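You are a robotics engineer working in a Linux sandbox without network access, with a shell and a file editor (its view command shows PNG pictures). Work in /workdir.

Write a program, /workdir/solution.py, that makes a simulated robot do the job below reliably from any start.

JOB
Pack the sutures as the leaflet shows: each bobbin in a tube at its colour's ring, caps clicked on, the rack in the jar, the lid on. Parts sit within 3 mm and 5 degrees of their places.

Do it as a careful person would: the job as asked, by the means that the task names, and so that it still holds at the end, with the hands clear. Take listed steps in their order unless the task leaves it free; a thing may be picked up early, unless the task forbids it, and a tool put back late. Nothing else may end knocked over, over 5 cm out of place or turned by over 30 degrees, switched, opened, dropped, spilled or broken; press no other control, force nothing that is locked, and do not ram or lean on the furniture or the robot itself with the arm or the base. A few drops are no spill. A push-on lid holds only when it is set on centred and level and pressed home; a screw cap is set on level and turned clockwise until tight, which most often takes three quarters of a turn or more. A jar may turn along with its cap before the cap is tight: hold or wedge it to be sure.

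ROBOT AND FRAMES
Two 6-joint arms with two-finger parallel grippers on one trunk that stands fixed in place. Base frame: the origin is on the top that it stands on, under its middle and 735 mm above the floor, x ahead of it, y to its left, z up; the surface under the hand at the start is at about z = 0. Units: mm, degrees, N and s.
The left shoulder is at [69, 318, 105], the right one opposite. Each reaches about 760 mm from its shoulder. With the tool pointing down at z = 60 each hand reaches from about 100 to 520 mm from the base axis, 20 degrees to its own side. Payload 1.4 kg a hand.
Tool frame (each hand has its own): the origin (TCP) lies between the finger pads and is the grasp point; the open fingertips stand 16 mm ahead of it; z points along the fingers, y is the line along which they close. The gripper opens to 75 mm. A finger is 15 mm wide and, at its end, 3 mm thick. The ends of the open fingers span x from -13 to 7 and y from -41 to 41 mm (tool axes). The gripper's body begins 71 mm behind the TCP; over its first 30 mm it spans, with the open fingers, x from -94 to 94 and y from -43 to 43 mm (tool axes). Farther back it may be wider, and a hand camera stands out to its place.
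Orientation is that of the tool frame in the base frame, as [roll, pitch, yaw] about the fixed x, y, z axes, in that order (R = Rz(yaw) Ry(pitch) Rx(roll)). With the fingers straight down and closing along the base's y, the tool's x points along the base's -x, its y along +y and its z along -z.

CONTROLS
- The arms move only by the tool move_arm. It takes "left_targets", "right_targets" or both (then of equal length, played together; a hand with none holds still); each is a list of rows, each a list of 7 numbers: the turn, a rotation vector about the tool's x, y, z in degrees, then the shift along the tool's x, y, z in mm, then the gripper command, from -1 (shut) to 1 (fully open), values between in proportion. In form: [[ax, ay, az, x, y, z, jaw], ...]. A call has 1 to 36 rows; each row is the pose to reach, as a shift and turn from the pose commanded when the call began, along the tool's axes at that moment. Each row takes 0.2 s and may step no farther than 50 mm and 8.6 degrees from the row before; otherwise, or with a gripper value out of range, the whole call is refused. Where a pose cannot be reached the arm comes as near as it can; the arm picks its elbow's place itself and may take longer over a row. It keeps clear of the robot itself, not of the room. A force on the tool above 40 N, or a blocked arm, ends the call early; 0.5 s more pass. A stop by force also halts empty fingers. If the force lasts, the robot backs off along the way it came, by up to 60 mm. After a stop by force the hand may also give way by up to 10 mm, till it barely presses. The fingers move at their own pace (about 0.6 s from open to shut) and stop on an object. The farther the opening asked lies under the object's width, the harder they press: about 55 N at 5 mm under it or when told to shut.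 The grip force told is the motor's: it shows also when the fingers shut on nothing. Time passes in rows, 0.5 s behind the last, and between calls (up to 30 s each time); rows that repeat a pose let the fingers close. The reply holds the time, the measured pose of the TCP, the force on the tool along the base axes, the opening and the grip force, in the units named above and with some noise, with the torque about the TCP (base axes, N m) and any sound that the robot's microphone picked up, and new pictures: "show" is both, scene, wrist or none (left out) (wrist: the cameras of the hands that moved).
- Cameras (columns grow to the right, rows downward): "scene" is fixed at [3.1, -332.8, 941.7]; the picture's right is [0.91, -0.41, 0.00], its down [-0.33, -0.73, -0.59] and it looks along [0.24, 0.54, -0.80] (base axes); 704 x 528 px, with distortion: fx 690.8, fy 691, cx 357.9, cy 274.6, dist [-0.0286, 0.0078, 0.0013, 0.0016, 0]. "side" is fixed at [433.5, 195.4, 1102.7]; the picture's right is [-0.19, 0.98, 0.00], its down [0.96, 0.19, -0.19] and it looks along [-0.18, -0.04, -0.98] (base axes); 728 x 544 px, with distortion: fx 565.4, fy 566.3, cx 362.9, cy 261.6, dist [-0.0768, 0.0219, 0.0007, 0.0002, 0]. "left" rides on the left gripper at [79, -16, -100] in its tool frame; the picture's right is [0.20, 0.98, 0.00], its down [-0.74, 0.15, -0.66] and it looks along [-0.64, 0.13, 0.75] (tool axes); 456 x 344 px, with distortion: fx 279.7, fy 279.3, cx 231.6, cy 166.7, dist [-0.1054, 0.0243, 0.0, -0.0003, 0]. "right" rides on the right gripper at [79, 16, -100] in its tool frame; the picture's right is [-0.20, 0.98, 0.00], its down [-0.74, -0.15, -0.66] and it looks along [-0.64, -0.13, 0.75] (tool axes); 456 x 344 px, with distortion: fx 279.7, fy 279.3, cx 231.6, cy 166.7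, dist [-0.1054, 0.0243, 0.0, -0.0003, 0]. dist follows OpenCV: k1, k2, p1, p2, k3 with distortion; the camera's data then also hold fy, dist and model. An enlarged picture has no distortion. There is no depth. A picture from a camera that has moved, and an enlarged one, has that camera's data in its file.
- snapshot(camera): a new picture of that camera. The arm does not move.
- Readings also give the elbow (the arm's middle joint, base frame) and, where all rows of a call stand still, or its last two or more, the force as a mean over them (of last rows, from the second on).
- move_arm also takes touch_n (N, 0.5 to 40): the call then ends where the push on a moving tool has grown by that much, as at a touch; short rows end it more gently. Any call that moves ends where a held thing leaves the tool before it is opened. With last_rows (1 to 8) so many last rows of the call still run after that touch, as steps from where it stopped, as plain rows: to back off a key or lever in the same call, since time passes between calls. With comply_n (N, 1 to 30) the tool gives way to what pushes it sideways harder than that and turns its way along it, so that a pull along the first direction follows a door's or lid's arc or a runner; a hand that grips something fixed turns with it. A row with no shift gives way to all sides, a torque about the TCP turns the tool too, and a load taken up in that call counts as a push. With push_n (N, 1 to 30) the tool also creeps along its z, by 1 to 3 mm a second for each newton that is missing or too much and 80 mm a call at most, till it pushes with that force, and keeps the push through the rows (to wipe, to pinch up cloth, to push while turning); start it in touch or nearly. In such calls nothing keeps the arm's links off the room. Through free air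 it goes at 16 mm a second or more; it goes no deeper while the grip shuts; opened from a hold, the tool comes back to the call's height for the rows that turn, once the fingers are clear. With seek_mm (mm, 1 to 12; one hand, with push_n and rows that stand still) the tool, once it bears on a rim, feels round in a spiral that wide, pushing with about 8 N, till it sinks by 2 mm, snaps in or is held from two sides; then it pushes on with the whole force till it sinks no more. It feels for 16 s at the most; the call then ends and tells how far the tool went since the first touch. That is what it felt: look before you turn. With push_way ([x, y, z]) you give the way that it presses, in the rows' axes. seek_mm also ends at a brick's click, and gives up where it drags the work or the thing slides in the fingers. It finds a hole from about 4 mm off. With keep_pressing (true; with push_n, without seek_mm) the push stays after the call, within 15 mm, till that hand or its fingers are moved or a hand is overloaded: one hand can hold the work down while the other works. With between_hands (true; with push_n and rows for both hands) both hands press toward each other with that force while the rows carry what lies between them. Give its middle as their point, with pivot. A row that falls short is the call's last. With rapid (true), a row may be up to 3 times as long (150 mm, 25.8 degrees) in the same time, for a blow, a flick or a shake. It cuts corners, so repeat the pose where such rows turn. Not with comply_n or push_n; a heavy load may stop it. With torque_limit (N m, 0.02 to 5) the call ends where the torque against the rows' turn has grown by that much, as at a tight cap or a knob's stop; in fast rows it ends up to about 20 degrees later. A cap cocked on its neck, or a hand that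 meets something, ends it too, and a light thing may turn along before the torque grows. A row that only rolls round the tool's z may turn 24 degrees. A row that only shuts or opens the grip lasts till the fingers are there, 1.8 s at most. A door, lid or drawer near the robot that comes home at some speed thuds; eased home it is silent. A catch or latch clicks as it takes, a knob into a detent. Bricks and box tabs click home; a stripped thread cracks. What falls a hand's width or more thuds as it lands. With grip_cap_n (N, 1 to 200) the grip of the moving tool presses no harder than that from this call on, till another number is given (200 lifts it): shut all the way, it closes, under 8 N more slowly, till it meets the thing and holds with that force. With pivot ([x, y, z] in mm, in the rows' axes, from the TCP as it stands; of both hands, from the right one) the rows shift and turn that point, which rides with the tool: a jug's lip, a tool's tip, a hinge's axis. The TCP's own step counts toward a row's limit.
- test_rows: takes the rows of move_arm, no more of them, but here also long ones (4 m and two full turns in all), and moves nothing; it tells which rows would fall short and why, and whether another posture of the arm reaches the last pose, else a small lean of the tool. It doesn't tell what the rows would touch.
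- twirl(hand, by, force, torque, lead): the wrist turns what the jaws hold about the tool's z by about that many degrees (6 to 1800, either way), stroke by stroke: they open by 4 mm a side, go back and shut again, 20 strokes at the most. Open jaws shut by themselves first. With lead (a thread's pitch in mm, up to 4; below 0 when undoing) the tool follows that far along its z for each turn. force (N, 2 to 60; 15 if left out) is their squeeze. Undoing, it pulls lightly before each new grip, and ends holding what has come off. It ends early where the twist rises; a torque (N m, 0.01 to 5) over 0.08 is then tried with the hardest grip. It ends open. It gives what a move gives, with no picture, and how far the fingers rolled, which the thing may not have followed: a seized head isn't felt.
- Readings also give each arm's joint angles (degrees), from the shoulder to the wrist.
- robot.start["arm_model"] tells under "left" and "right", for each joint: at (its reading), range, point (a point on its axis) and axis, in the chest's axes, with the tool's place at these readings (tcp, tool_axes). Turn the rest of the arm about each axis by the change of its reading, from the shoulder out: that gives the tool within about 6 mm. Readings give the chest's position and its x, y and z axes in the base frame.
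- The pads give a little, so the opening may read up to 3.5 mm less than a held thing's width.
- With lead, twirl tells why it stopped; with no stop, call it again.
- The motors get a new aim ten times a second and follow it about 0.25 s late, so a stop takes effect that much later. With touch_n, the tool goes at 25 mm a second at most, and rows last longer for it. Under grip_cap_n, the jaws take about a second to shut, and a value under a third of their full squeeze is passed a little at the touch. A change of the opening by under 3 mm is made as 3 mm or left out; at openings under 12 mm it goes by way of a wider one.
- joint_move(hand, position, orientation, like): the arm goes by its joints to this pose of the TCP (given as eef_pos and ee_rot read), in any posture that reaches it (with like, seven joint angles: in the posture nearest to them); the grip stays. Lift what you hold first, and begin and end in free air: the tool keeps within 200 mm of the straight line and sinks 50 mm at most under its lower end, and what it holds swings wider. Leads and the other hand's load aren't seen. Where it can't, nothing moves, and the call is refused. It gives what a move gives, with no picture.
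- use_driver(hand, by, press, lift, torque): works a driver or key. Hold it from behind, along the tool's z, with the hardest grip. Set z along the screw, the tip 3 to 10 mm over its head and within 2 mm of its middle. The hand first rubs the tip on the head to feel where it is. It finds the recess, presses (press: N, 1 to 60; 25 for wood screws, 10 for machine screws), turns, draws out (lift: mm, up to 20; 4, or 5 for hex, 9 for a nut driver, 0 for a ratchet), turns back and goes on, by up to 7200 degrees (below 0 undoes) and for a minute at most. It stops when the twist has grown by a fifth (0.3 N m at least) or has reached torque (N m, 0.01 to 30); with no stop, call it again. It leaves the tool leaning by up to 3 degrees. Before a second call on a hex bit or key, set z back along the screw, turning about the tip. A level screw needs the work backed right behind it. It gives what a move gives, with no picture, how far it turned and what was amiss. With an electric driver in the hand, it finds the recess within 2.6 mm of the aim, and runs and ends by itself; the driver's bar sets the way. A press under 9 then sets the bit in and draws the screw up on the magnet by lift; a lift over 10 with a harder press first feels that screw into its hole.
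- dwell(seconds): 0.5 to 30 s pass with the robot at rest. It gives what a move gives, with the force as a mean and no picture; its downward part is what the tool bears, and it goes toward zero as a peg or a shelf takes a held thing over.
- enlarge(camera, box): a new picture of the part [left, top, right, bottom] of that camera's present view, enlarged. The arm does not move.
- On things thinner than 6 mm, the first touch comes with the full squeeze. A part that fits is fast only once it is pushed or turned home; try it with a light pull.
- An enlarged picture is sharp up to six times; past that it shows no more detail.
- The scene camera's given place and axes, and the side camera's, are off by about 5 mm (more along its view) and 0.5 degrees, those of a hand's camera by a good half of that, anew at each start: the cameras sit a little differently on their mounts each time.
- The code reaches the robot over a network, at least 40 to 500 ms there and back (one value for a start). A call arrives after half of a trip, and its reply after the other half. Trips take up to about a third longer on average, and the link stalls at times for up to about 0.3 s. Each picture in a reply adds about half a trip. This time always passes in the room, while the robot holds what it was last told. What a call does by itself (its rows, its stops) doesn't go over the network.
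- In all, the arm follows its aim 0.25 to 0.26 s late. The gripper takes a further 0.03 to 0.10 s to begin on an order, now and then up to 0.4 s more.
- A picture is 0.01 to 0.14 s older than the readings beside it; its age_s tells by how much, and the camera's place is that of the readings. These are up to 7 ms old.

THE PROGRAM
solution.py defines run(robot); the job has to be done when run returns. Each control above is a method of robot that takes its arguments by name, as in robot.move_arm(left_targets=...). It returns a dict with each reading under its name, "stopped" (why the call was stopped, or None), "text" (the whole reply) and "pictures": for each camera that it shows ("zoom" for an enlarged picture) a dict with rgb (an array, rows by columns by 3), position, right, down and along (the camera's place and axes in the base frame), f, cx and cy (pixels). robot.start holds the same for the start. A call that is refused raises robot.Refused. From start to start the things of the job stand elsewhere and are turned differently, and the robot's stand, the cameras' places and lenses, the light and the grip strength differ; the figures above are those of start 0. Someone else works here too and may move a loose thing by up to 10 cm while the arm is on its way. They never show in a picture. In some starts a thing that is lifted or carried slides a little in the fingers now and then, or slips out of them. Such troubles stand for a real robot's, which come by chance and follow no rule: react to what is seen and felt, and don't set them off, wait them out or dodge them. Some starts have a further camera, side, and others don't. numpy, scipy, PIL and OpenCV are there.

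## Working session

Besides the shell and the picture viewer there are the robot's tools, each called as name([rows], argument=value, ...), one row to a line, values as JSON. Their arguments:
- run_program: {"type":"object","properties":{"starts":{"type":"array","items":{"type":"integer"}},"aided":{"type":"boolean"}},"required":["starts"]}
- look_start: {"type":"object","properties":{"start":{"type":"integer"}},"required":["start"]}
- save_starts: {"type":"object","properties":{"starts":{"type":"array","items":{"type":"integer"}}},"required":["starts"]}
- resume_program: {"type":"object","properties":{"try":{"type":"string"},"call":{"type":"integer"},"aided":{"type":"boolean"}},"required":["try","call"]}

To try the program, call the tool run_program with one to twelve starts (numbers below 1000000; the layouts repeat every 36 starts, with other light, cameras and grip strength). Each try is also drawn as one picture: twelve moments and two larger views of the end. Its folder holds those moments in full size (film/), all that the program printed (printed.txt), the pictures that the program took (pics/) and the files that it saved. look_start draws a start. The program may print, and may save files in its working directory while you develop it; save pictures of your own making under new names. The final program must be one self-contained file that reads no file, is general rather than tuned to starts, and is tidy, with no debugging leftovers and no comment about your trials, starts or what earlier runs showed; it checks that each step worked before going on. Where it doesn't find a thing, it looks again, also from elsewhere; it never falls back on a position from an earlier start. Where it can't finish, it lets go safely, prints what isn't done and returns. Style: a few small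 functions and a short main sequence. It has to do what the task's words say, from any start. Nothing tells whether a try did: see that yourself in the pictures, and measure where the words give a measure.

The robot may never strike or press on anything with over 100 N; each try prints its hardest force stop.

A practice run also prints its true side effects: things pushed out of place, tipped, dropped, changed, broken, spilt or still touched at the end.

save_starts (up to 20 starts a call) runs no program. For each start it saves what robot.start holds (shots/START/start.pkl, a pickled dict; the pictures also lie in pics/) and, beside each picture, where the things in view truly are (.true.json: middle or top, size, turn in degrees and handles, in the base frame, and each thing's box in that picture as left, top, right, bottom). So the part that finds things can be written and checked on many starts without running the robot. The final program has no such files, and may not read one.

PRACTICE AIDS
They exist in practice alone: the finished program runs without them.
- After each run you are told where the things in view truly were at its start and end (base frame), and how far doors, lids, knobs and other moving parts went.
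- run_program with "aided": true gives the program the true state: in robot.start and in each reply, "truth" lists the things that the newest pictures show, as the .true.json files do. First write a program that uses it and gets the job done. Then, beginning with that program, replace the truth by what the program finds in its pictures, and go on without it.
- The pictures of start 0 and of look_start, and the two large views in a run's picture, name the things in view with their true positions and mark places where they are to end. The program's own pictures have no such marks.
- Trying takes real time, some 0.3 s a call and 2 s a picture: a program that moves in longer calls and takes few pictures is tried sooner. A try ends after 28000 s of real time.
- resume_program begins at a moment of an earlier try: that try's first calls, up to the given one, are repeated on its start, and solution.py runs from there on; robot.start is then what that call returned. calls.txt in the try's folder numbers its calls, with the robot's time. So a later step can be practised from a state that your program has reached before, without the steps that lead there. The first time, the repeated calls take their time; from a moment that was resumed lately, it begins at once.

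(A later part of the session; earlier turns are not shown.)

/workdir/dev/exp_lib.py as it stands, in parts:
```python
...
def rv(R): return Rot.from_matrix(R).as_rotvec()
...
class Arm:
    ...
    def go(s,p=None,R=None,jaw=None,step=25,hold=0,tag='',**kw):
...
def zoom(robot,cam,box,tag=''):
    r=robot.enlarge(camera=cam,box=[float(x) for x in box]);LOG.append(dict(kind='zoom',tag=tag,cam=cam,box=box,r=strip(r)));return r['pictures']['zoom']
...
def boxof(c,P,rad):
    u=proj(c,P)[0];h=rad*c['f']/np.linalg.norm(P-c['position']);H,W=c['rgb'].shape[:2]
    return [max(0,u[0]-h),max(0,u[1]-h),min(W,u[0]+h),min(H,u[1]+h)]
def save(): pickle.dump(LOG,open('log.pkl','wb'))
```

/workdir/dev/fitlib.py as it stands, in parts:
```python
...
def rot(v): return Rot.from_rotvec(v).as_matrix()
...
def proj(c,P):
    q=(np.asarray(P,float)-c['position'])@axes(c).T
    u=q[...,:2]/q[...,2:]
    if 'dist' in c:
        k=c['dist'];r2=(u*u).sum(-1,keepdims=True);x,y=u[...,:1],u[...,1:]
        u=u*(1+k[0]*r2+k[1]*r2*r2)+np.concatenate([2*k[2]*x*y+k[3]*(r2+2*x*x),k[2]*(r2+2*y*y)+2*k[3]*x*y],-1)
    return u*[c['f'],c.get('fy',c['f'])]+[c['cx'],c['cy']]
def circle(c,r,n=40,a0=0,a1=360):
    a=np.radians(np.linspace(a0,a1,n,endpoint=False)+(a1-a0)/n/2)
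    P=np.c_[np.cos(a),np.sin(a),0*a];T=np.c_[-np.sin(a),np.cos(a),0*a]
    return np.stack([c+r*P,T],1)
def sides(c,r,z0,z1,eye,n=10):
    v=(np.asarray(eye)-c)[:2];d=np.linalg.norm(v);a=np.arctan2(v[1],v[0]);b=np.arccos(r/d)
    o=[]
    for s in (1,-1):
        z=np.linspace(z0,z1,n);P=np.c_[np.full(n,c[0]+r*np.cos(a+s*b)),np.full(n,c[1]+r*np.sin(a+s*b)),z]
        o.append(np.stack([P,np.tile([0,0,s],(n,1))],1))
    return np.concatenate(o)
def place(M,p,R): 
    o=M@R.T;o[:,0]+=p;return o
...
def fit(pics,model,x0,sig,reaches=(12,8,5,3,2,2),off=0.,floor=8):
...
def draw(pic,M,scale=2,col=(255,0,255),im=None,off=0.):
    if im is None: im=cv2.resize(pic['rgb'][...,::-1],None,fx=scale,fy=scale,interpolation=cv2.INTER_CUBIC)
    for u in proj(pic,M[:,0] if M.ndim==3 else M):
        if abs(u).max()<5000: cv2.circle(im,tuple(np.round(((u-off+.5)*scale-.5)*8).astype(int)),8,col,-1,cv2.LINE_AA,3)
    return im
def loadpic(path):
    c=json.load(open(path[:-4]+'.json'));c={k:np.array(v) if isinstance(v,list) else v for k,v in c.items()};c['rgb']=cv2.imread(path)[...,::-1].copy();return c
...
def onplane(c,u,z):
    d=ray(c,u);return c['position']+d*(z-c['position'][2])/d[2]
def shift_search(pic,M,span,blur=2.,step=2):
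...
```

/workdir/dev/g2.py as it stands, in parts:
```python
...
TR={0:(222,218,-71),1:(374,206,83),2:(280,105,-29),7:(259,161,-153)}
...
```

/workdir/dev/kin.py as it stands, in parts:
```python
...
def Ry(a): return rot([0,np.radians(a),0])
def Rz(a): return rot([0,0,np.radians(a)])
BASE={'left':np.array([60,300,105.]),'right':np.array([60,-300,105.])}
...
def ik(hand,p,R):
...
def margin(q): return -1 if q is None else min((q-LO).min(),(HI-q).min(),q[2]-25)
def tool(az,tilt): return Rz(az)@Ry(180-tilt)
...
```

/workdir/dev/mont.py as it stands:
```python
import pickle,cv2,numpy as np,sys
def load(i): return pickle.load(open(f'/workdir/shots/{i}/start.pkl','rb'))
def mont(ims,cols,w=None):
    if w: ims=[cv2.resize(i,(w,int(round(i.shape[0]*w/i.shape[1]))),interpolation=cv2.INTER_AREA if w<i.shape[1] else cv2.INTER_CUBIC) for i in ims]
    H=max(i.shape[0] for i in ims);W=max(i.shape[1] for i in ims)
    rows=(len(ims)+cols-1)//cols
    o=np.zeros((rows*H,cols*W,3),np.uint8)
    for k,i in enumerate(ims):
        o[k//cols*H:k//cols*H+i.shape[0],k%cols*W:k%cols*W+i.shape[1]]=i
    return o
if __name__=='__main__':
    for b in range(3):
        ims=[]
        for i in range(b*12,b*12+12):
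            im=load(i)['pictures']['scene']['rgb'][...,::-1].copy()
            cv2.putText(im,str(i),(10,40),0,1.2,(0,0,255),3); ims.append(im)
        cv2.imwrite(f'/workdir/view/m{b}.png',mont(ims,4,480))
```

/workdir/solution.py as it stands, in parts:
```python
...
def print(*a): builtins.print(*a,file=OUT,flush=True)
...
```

View /workdir/view/a.png

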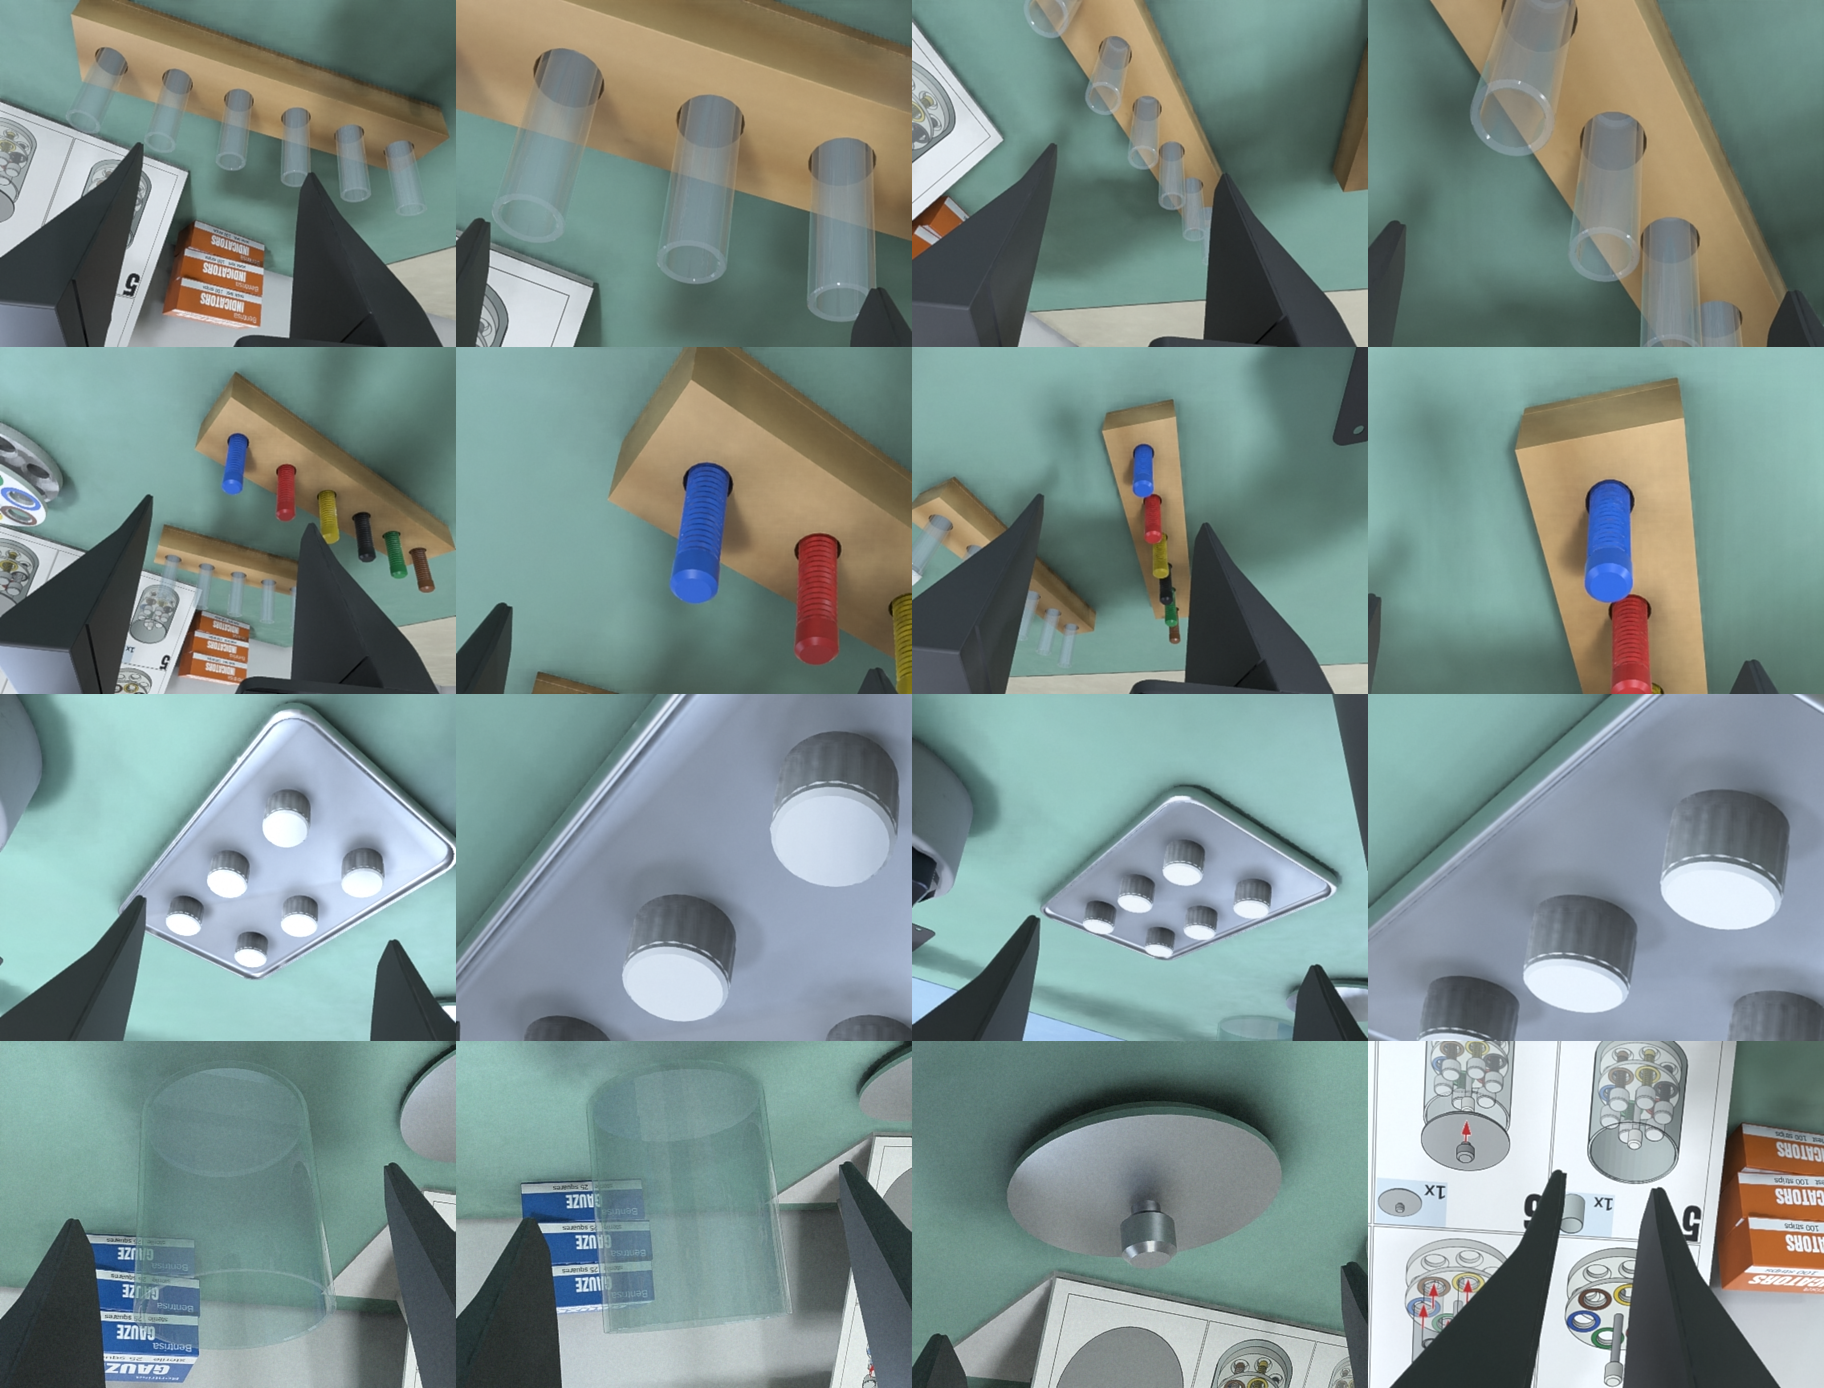

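View /workdir/view/b.png

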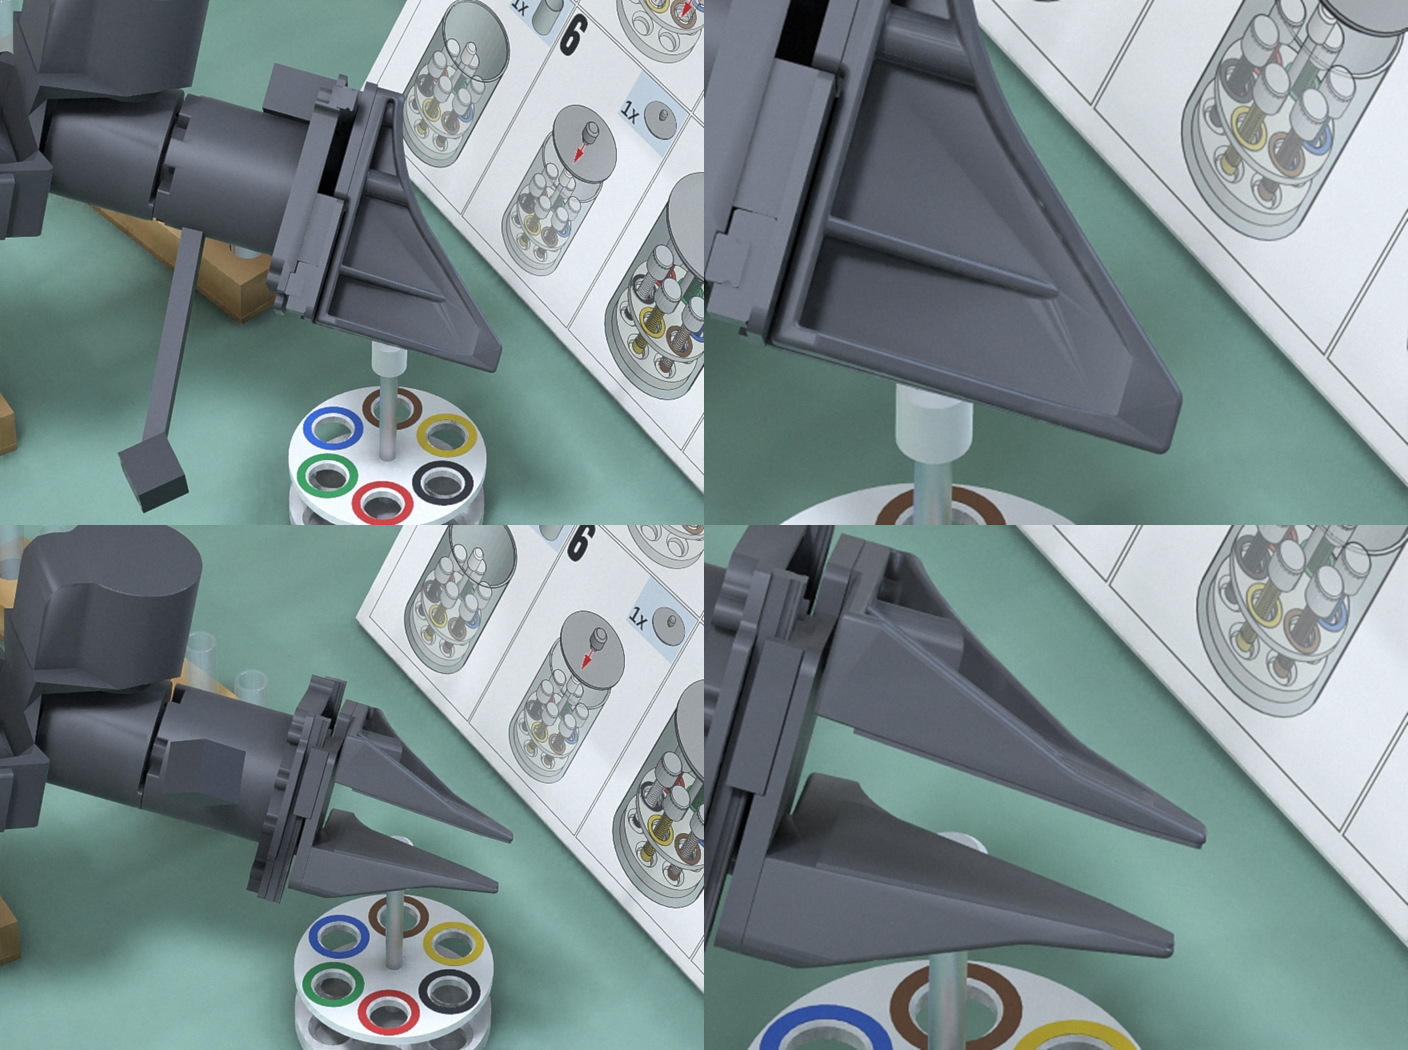

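save_starts(starts=[36,37,38,39,40,41,42,43,44,45,46,47,50,60,62,63,66,1001,1002,1003])

```text
shots/36: start.pkl, pics/000_scene.true.json, pics/000_right.true.json, pics/000_left.true.json, pics/000_side.true.json
shots/37: start.pkl, pics/000_scene.true.json, pics/000_right.true.json, pics/000_left.true.json, pics/000_side.true.json
shots/38: start.pkl, pics/000_scene.true.json, pics/000_right.true.json, pics/000_left.true.json, pics/000_side.true.json
shots/39: start.pkl, pics/000_scene.true.json, pics/000_right.true.json, pics/000_left.true.json, pics/000_side.true.json
shots/40: start.pkl, pics/000_scene.true.json, pics/000_right.true.json, pics/000_left.true.json, pics/000_side.true.json
shots/41: start.pkl, pics/000_scene.true.json, pics/000_right.true.json, pics/000_left.true.json, pics/000_side.true.json
shots/42: start.pkl, pics/000_scene.true.json, pics/000_right.true.json, pics/000_left.true.json, pics/000_side.true.json
shots/43: start.pkl, pics/000_scene.true.json, pics/000_right.true.json, pics/000_left.true.json, pics/000_side.true.json
shots/44: start.pkl, pics/000_scene.true.json, pics/000_right.true.json, pics/000_left.true.json, pics/000_side.true.json
shots/45: start.pkl, pics/000_scene.true.json, pics/000_right.true.json, pics/000_left.true.json, pics/000_side.true.json
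shots/46: start.pkl, pics/000_scene.true.json, pics/000_right.true.json, pics/000_left.true.json, pics/000_side.true.json
shots/47: start.pkl, pics/000_scene.true.json, pics/000_right.true.json, pics/000_left.true.json, pics/000_side.true.json
shots/50: start.pkl, pics/000_scene.true.json, pics/000_right.true.json, pics/000_left.true.json, pics/000_side.true.json
shots/60: start.pkl, pics/000_scene.true.json, pics/000_right.true.json, pics/000_left.true.json, pics/000_side.true.json
start 62: the simulator could not run this start; take another
shots/63: start.pkl, pics/000_scene.true.json, pics/000_right.true.json, pics/000_left.true.json, pics/000_side.true.json
shots/66: start.pkl, pics/000_scene.true.json, pics/000_right.true.json, pics/000_left.true.json, pics/000_side.true.json
shots/1001: start.pkl, pics/000_scene.true.json, pics/000_right.true.json, pics/000_left.true.json, pics/000_side.true.json
shots/1002: start.pkl, pics/000_scene.true.json, pics/000_right.true.json, pics/000_left.true.json, pics/000_side.true.json
shots/1003: start.pkl, pics/000_scene.true.json, pics/000_right.true.json, pics/000_left.true.json, pics/000_side.true.json
```

```bash
cd /workdir
sleep 5; python3 - <<'E'
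import sys; sys.path.insert(0,'/workdir/dev')
from mont import *
import json
for i in [36, 37, 38, 39, 40, 41, 42, 43, 44, 45, 46, 47, 50, 60, 62, 63, 66, 1001, 1002, 1003]:
    s=load(i); p=s['pictures'];q=load(i%36)['pictures']
    T=lambda i:[t['centre'] for c in ('scene','side') if c in load(i)['pictures'] for t in json.load(open(f'shots/{i}/pics/000_{c}.true.json'))['things'] if t['name']=='tube rack'][:1]
    print(i,list(p),p['scene']['position'],q['scene']['position'],p['side']['position'] if 'side' in p else '',q['side']['position'],T(i),T(i%36),p['left']['f'],s['chest position'])
E
```

```text
36 ['scene', 'right', 'left', 'side'] [ -83.7 -616.1 1154.4] [   3.1 -332.8  941.7] [ 315.7  505.3 1052.8] [ 433.5  195.4 1102.7] [[222.0, 218.0, 59.0]] [[222.0, 218.0, 59.0]] 279.7 [-0.0, -0.0, 105.1]
37 ['scene', 'right', 'left', 'side'] [ -94.8 -353.3  916.3] [-194.  -652.7 1108.8] [ 587.5  207.  1420.6] [  93.9  -47.2 1097. ] [[374.0, 206.0, 59.0]] [[374.0, 206.0, 59.0]] 279.7 [-0.1, 0.1, 104.9]
38 ['scene', 'right', 'left', 'side'] [-258.8 -695.6  994.9] [-110.3 -427.5  809.2] [ 505.9 -116.1 1015.6] [ 448.3 -363.4 1325.8] [[280.0, 105.0, 59.0]] [[280.0, 105.0, 59.0]] 279.7 [-0.1, -0.1, 105.0]
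39 ['scene', 'right', 'left', 'side'] [ 275.4 -472.5  932.1] [-260.5  968.1 1011.7] [-290.1 -477.5 1207.4] [ 379.1  411.6 1442. ] [[277.0, 181.0, 59.0]] [[277.0, 181.0, 59.0]] 279.7 [-0.1, -0.1, 105.0]
40 ['scene', 'right', 'left', 'side'] [  82.2 -453.5  909.4] [-124.2 -439.2  851.6] [ 588.4   55.7 1414.7] [ 507.8   33.6 1070.1] [[281.0, 276.0, 59.0]] [[281.0, 276.0, 59.0]] 279.7 [-0.0, -0.1, 104.9]
41 ['scene', 'right', 'left', 'side'] [-491.  1258.7 1014.7] [-410.8 1123.3 1236.3] [ 197.9 -246.   996. ] [ 255.2 -219.7 1007.8] [[288.0, 126.0, 59.0]] [[288.0, 126.0, 59.0]] 279.7 [-0.1, 0.0, 105.1]
42 ['scene', 'right', 'left', 'side'] [-141.6 -393.9  905.4] [-305.9 -495.9  676.6] [ 627.9  372.7 1418.1] [ 379.3  351.8 1103.8] [[286.0, 120.0, 59.0]] [[286.0, 120.0, 59.0]] 279.7 [0.0, -0.1, 105.0]
43 ['scene', 'right', 'left', 'side'] [ -67.3 -358.3  934.8] [ -81.8 -422.2  886.5] [-120.    11.9 1404.3] [ 475.7 -147.7 1044.4] [[259.0, 161.0, 59.0]] [[259.0, 161.0, 59.0]] 279.7 [-0.1, 0.2, 105.0]
44 ['scene', 'right', 'left', 'side'] [-222.2 -299.2  866.4] [-144.1 -505.6  740.2] [ 555.9   84.  1038.7] [ 293.9  186.7 1098.3] [[246.0, 201.0, 59.0]] [[246.0, 201.0, 59.0]] 279.7 [0.1, 0.1, 104.9]
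45 ['scene', 'right', 'left', 'side'] [ 566.2 -352.2  921.6] [-101.5 1057.2  981. ] [ -73.8   36.6 1068.6] [-114.3   14.8 1051.8] [[206.0, 200.0, 59.0]] [[206.0, 200.0, 59.0]] 279.7 [-0.1, -0.1, 105.0]
46 ['scene', 'right', 'left', 'side'] [ 540.2 1018.5 1038.5] [463.3 885.9 643.8] [ -71.3  101.7 1454.8] [ -94.2 -318.8 1380.5] [[291.0, 210.0, 59.0]] [[291.0, 210.0, 59.0]] 279.7 [-0.1, -0.0, 105.1]
47 ['scene', 'right', 'left', 'side'] [ -71.5 -441.   836.8] [ -26.8 -369.1  910.8] [ 446.2   23.4 1068.8] [ 498.3  221.  1417.4] [[202.0, 181.0, 59.0]] [[202.0, 181.0, 59.0]] 279.7 [0.0, 0.0, 104.8]
50 ['scene', 'right', 'left', 'side'] [-167.5   20.   911.9] [  433.  -1288.2   909.4] [ 810.2 -457.3 1367.7] [ -33.2 -400.6 1396.1] [[375.0, -89.0, 59.0]] [[375.0, -89.0, 59.0]] 279.7 [-0.1, 0.1, 105.0]
60 ['scene', 'right', 'left', 'side'] [-225.4  424.9 1141.5] [  616.2 -1164.3   989.6] [ -67.1 -420.6 1389.3] [ 791.  -206.9 1362.9] [[356.0, -237.0, 59.0]] [[356.0, -237.0, 59.0]] 279.7 [-0.2, 0.1, 104.9]Traceback (most recent call last):
  File "<stdin>", line 5, in <module>
  File "/workdir/dev/mont.py", line 2, in load
    def load(i): return pickle.load(open(f'/workdir/shots/{i}/start.pkl','rb'))
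                                    ~~~~^^^^^^^^^^^^^^^^^^^^^^^^^^^^^^^^^^^^^^
FileNotFoundError: [Errno 2] No such file or directory: '/workdir/shots/62/start.pkl'
```

```bash
cd /workdir; cat > dev/g4.py <<'E'
import sys; sys.path.insert(0,'/workdir/dev')
from fitlib import *; from kin import *; from mont import mont
from g2 import TR,rack
np.set_printoptions(precision=2,suppress=True,linewidth=170)
out=pickle.load(open('/workdir/dev/g2.pkl','rb'))
views=[(p,y,st) for st in (1,7) for (mv,p,y,f) in out[st][:18] if f>.85]
Z=lambda z:np.array([0,0,z*1.])
def front(c,r,eye,n=20,w=75,back=False):
    a=np.degrees(np.arctan2(eye[1]-c[1],eye[0]-c[0]))+180*back;return circle(c,r,n,a-w,a+w)
def run(name,f,x0,sig,reaches=(4,3,2,2)):
    def m(x,pic,k):
        p,y,st=views[k];R=rot(y[3:6])@Rz(TR[st][2]+30);eye=R.T@(pic['position']-y[:3])
        return place(f(x,eye),y[:3],R)
    x,i=fit([v[0] for v in views],m,x0,sig,reaches);print(name,x,'rms %.2f frac %.2f'%(i['rms'],i['frac']));return m,x
hole=lambda k,z=0:np.array([31.2*np.cos(k*np.pi/3),31.2*np.sin(k*np.pi/3),z])
ms=[]
ms.append(run('plate r',lambda x,e:front(Z(0),x[0],e,back=True,w=100),[47],[2]))
ms.append(run('plate bottom z',lambda x,e:front(Z(x[0]),47,e),[-4],[2]))
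ms.append(run('base bottom r,z',lambda x,e:front(Z(x[1]),x[0],e,w=60),[47,-42],[.01,4],(8,6,4,2)))
ms.append(run('base top r,z',lambda x,e:front(Z(x[1]),x[0],e,w=60),[47,-32],[.01,4],(6,4,3,2)))
ms.append(run('hole r far side',lambda x,e:np.concatenate([front(hole(k),x[0],e,8,back=True) for k in range(6)]),[9.3],[1],(1.5,1.5)))
ms.append(run('hole near side',lambda x,e:np.concatenate([front(hole(k),x[0],e,8) for k in range(6)]),[9.3],[1],(1.5,1.5)))
ms.append(run('hole bottom',lambda x,e:np.concatenate([front(hole(k,x[1]),x[0],e,8,back=True,w=60) for k in range(6)]),[9.3,-4],[1,1],(2,2)))
ms.append(run('post',lambda x,e:sides(Z(0),x[0],10,45,e),[4],[1]))
ms.append(run('knob',lambda x,e:sides(Z(0),x[0],58,70,e),[8.5],[1]))
ms.append(run('knob bottom',lambda x,e:front(Z(x[0]),8.5,e),[55],[4],(8,6,3,2)))
ms.append(run('knob top',lambda x,e:circle(Z(x[0]),x[1],30),[76,6],[4,1],(4,3,2)))
ims=[]
for k in (0,2,8):
    im=None
    for m,x in ms: im=draw(views[k][0],m(x,views[k][0],k),2,im=im)
    ims.append(im[:,130:780])
cv2.imwrite('/workdir/view/a.png',mont(ims,3))
E
python3 dev/g4.py
```

```text
plate r [46.53] rms 0.15 frac 0.88
plate bottom z [-4.37] rms 0.60 frac 0.62
base bottom r,z [ 46.97 -37.26] rms 0.58 frac 0.81
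base top r,z [ 46.97 -28.05] rms 0.53 frac 0.90
hole r far side [10.24] rms 0.19 frac 0.94
hole near side [9.32] rms 0.38 frac 0.62
hole bottom [ 9.04 -5.09] rms 0.14 frac 0.38
post [3.95] rms 0.28 frac 0.93
knob [7.95] rms 0.40 frac 0.90
knob bottom [55.13] rms 0.53 frac 0.14
knob top [77.3   5.96] rms 0.33 frac 0.44
```

View /workdir/view/a.png

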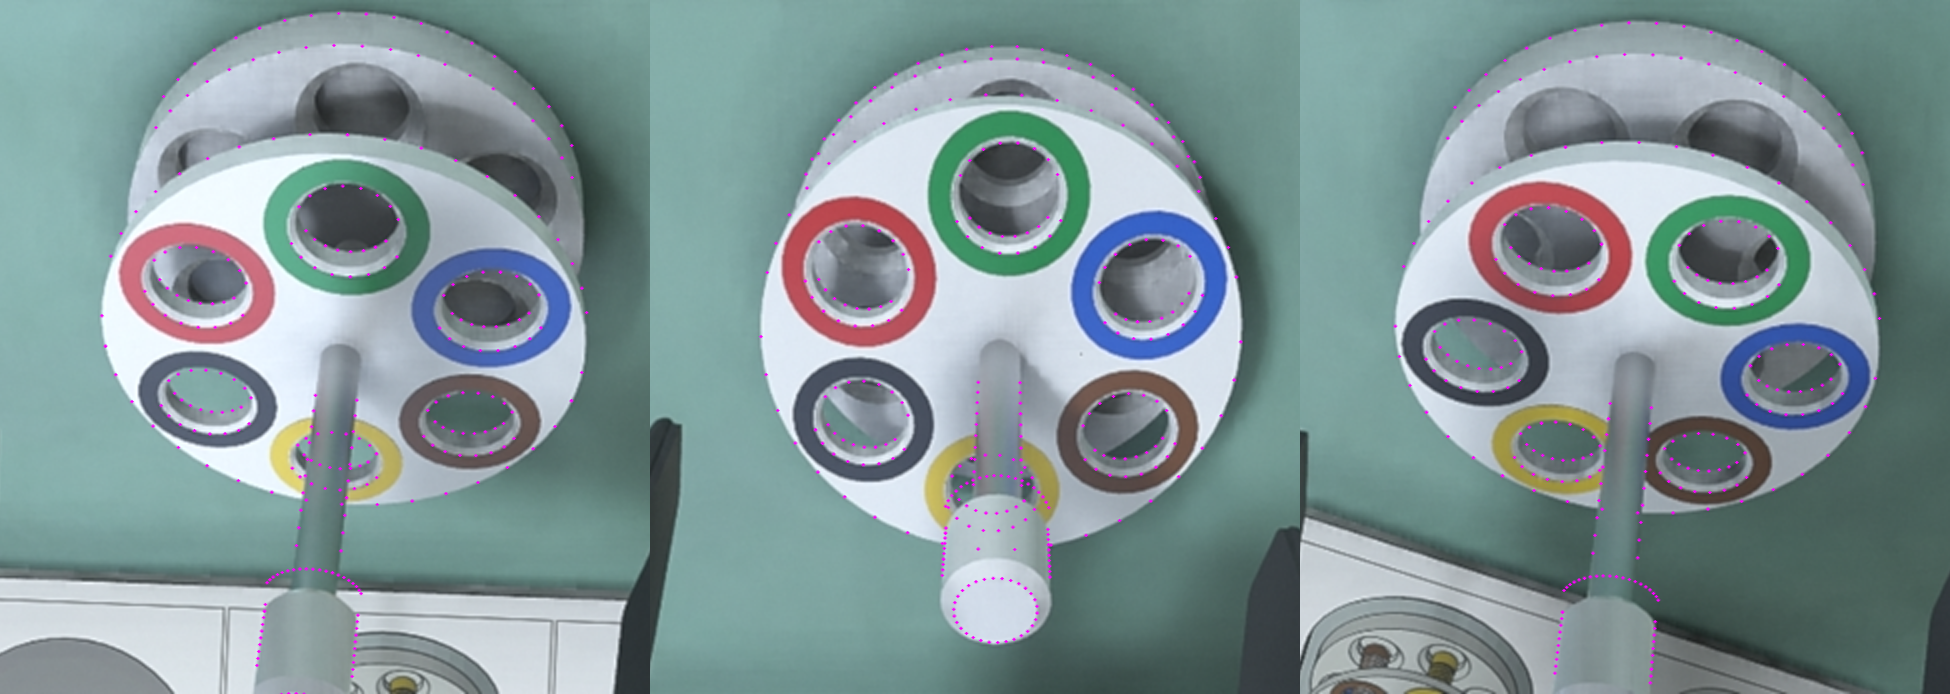

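```bash
cd /workdir; cat > dev/g5.py <<'E'
import sys; sys.path.insert(0,'/workdir/dev')
from fitlib import *; from kin import *; from mont import mont
np.set_printoptions(precision=2,suppress=True,linewidth=170)
Z=lambda z:np.array([0,0,z*1.])
def front(c,r,eye,n=20,w=75,back=False):
    a=np.degrees(np.arctan2(eye[1]-c[1],eye[0]-c[0]))+180*back;return circle(c,r,n,a-w,a+w)
def line(a,b,n): 
    a,b=np.array(a,float),np.array(b,float);return np.stack([np.linspace(a,b,n),np.tile((b-a)/np.linalg.norm(b-a),(n,1))],1)
ims=[]
def run(name,pic,c0,yaw,f,x0,sig,reaches=(6,4,3,2,2),floor=4,span=70,free=(20,20,1e-3)):
    c0=np.array(c0,float);R=Rz(yaw);eye=R.T@(pic['position']-c0)
    d,s=shift_search(pic,place(f(np.array(x0,float),eye),c0,R),span,1.5,1);c1=onplane(pic,proj(pic,c0)+d,c0[2])
    m=lambda x,p,k:place(f(x[4:],eye),x[:3],Rz(yaw+x[3]))
    x,i=fit([pic],m,[*c1,0,*x0],[*free,2,*sig],reaches,floor=floor);print(name,x[:3]-c0,x[3].round(2),x[4:],'rms %.2f frac %.2f'%(i['rms'],i['frac']))
    ims.append(draw(pic,m(x,pic,0),1));return x
P=lambda n:loadpic(f'/workdir/runs/003_start0/pics/{n:03d}_zoom.png')
def block(L,W,z): return np.concatenate([line([s*W/2,-L/2,z],[s*W/2,L/2,z],20) for s in(1,-1)]+[line([-W/2,s*L/2,z],[W/2,s*L/2,z],8) for s in(1,-1)])
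Y=[np.array([0,40*k-100.,0]) for k in range(6)]
if __name__=='__main__':
  run('tubes L W z hole ro ri',P(7),[411,413.3,0],28,lambda x,e:np.concatenate([block(x[0],x[1],x[2])]+[front(y+Z(x[2]),x[3],e,10,90) for y in Y]+[circle(y+Z(77),x[4],16) for y in Y]+[sides(y,x[4],35,70,e,5) for y in Y]),[240,44,28,9.5,8.5],[5,3,4,1,1])
  run('bobbins L W z hole r',P(8),[250.3,449.2,0],8,lambda x,e:np.concatenate([block(x[0],x[1],x[2])]+[front(y+Z(x[2]),x[3],e,10,90) for y in Y]+[front(y+Z(65),4.5,e,6,60,True) for y in Y]+[sides(y,x[4],35,62,e,5) for y in Y]),[240,44,28,7,6],[5,3,4,1,1])
  run('lid R ztop zbot knob_r top_r',P(10),[430,81,0],0,lambda x,e:np.concatenate([circle(Z(x[0]),55,60),front(Z(x[1]),55,e),sides(Z(0),x[2],24,32,e,5),circle(Z(38),x[3],20),front(Z(x[4]),x[2],e,10)]),[12,9,11,8,21],[3,3,1,1,2])
  run('jar',P(11),[424,-144,0],0,lambda x,e:np.concatenate([circle(Z(134),x[0],60),circle(Z(134),x[1],60),circle(Z(x[2]),x[1],40),sides(Z(0),x[0],10,120,e)]),[53.5,50.5,5],[1,1,3],span=90,reaches=(3,3,2,2))
  pic=P(9);pts=[(230,160),(340,121),(279,262),(393,216),(332,370),(448,322)]
  q=np.array([onplane(pic,u,20) for u in pts]);print(q-q[0],[np.linalg.norm(q[i]-q[j]).round(1) for i,j in((0,1),(0,2),(2,4),(2,3))])
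  q=np.array([onplane(pic,u,12) for u in [(132,125),(360,35),(558,385),(305,500)]]);print([np.linalg.norm(q[i]-q[i-1]).round(1) for i in range(4)])
  run('cap',pic,[238,70,0],0,lambda x,e:np.concatenate([circle(Z(20),x[0],24),front(Z(4),x[1],e,10),sides(Z(0),x[1],6,17,e,4)]),[10,11],[1,1],span=30,reaches=(3,2,2))
  cv2.imwrite('/workdir/view/a.png',mont(ims[:4],2))
E
python3 dev/g5.py
```

```text
tubes L W z hole ro ri [-5.37  3.92 -0.  ] -0.46 [239.35  44.96  28.35   9.38   8.53] rms 0.36 frac 0.95
bobbins L W z hole r [-4.67  4.69 -0.  ] 0.44 [239.78  44.97  25.95   6.82   5.6 ] rms 0.26 frac 1.00
lid R ztop zbot knob_r top_r [-5.89  4.75 -0.  ] 0.03 [10.8   8.32 10.96  7.94 22.83] rms 0.43 frac 0.93
jar [-6.07  5.13  0.  ] -3.3 [52.82 50.71  3.04] rms 0.32 frac 0.77
[[   0.      0.      0.  ]
 [  52.5    -2.83    0.  ]
 [  -1.77  -51.64    0.  ]
 [  52.33  -52.76   -0.  ]
 [  -3.12 -103.45    0.  ]
 [  50.57 -104.75    0.  ]] [np.float64(52.6), np.float64(51.7), np.float64(51.8), np.float64(54.1)]
[np.float64(181.9), np.float64(113.7), np.float64(181.0), np.float64(117.1)]
cap [-5.44  4.61 -0.  ] 0.01 [11.03 10.62] rms 0.40 frac 0.86
```

View /workdir/view/a.png

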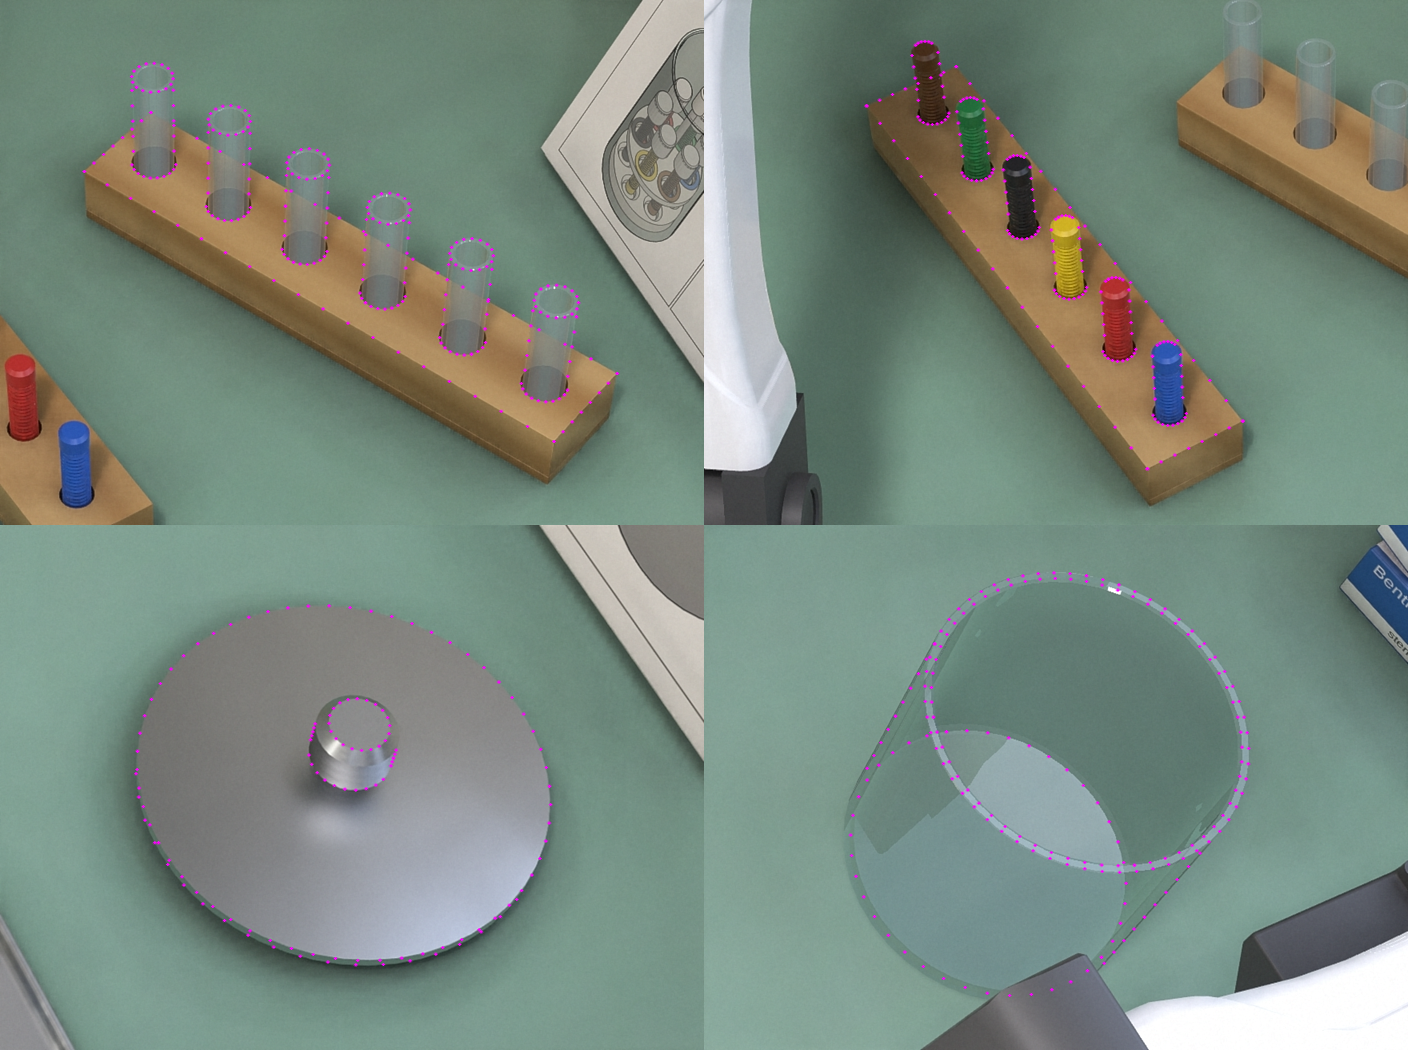

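```bash
cd /workdir
sed -n '/^BASE/,/^def tool/p' dev/kin.py > dev/kin_part.py; cat dev/exp_lib.py dev/kin_part.py - > solution.py <<'E'
import builtins
OUT=open('out.txt','w')
def print(*a): builtins.print(*a,file=OUT,flush=True)
def truth(robot,name):
    return [np.array(t['centre']) for t in robot.start['truth'] if t['name']==name]
def run(robot):
    S=robot.start['pictures'];rng=np.random.default_rng(1)
    rack=truth(robot,'tube rack')[0]*[1,1,0]+[0,0,45]
    def campose(h,p,R):
        c=S[h];R0=Rot.from_euler('xyz',robot.start[h+'_ee_rot'],degrees=True).as_matrix();M=R@R0.T
        return dict(c,position=p+M@(c['position']-robot.start[h+'_eef_pos']),right=M@c['right'],down=M@c['down'],along=M@c['along'])
    arms={h:Arm(robot,h) for h in ('left','right')}
    def park(h):
        a=arms[h];sg=1 if h=='left' else -1
        a.pc,a.Rc=a.p,a.R
        az=np.degrees(np.arctan2(a.p[1]-300*sg,a.p[0]-60))
        a.go(a.p*[1,1,0]+[0,0,max(170,a.p[2])],tool(az,25));a.go([260,420*sg,200],tool(30*sg,30))
    for h in arms: park(h)
    for h,a in arms.items():
        n=0
        for _ in range(200000):
            if n>=30: break
            b=BASE[h];p=np.array([rng.uniform(120,430),rng.uniform(-450,450),rng.uniform(175,300)])
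            if abs(p[1]-b[1])>480 or np.hypot(*(p-b)[:2])<220 or p[0]<200 and abs(p[1])<200: continue
            if abs(p[1]+b[1])<200: continue
            az0=np.degrees(np.arctan2(*(p-b)[1::-1]))
            R=tool(az0+rng.uniform(-75,75),rng.uniform(5,50))@Rz(rng.uniform(-15,15))
            if margin(ik(h,p,R))<4: continue
            c=campose(h,p,R);d=rack-c['position']
            if d@c['along']<150 or -d[2]/np.linalg.norm(d)<.4 or np.hypot(*(c['position']-b)[:2])<150: continue
            u=proj(c,rack)[0];m=62*280/np.linalg.norm(d)
            if abs(d@c['right'])>d@c['along'] or not(m<u[0]<456-m and m<u[1]<150): continue
            if any(margin(ik(h,a.p+(p-a.p)*t,a.R@rot(t*rv(a.R.T@R))))<1 or np.hypot(*(a.p+(p-a.p)*t-b)[:2])<215 for t in np.linspace(.1,1,10)): continue
            a.pc,a.Rc=a.p,a.R
            a.go(p,R,tag='rack',step=35);n+=1
            zoom(robot,h,boxof(campose(h,a.p,a.R),rack,85),'rack')
        park(h)
    save()
E
```

```text
(no output)
```

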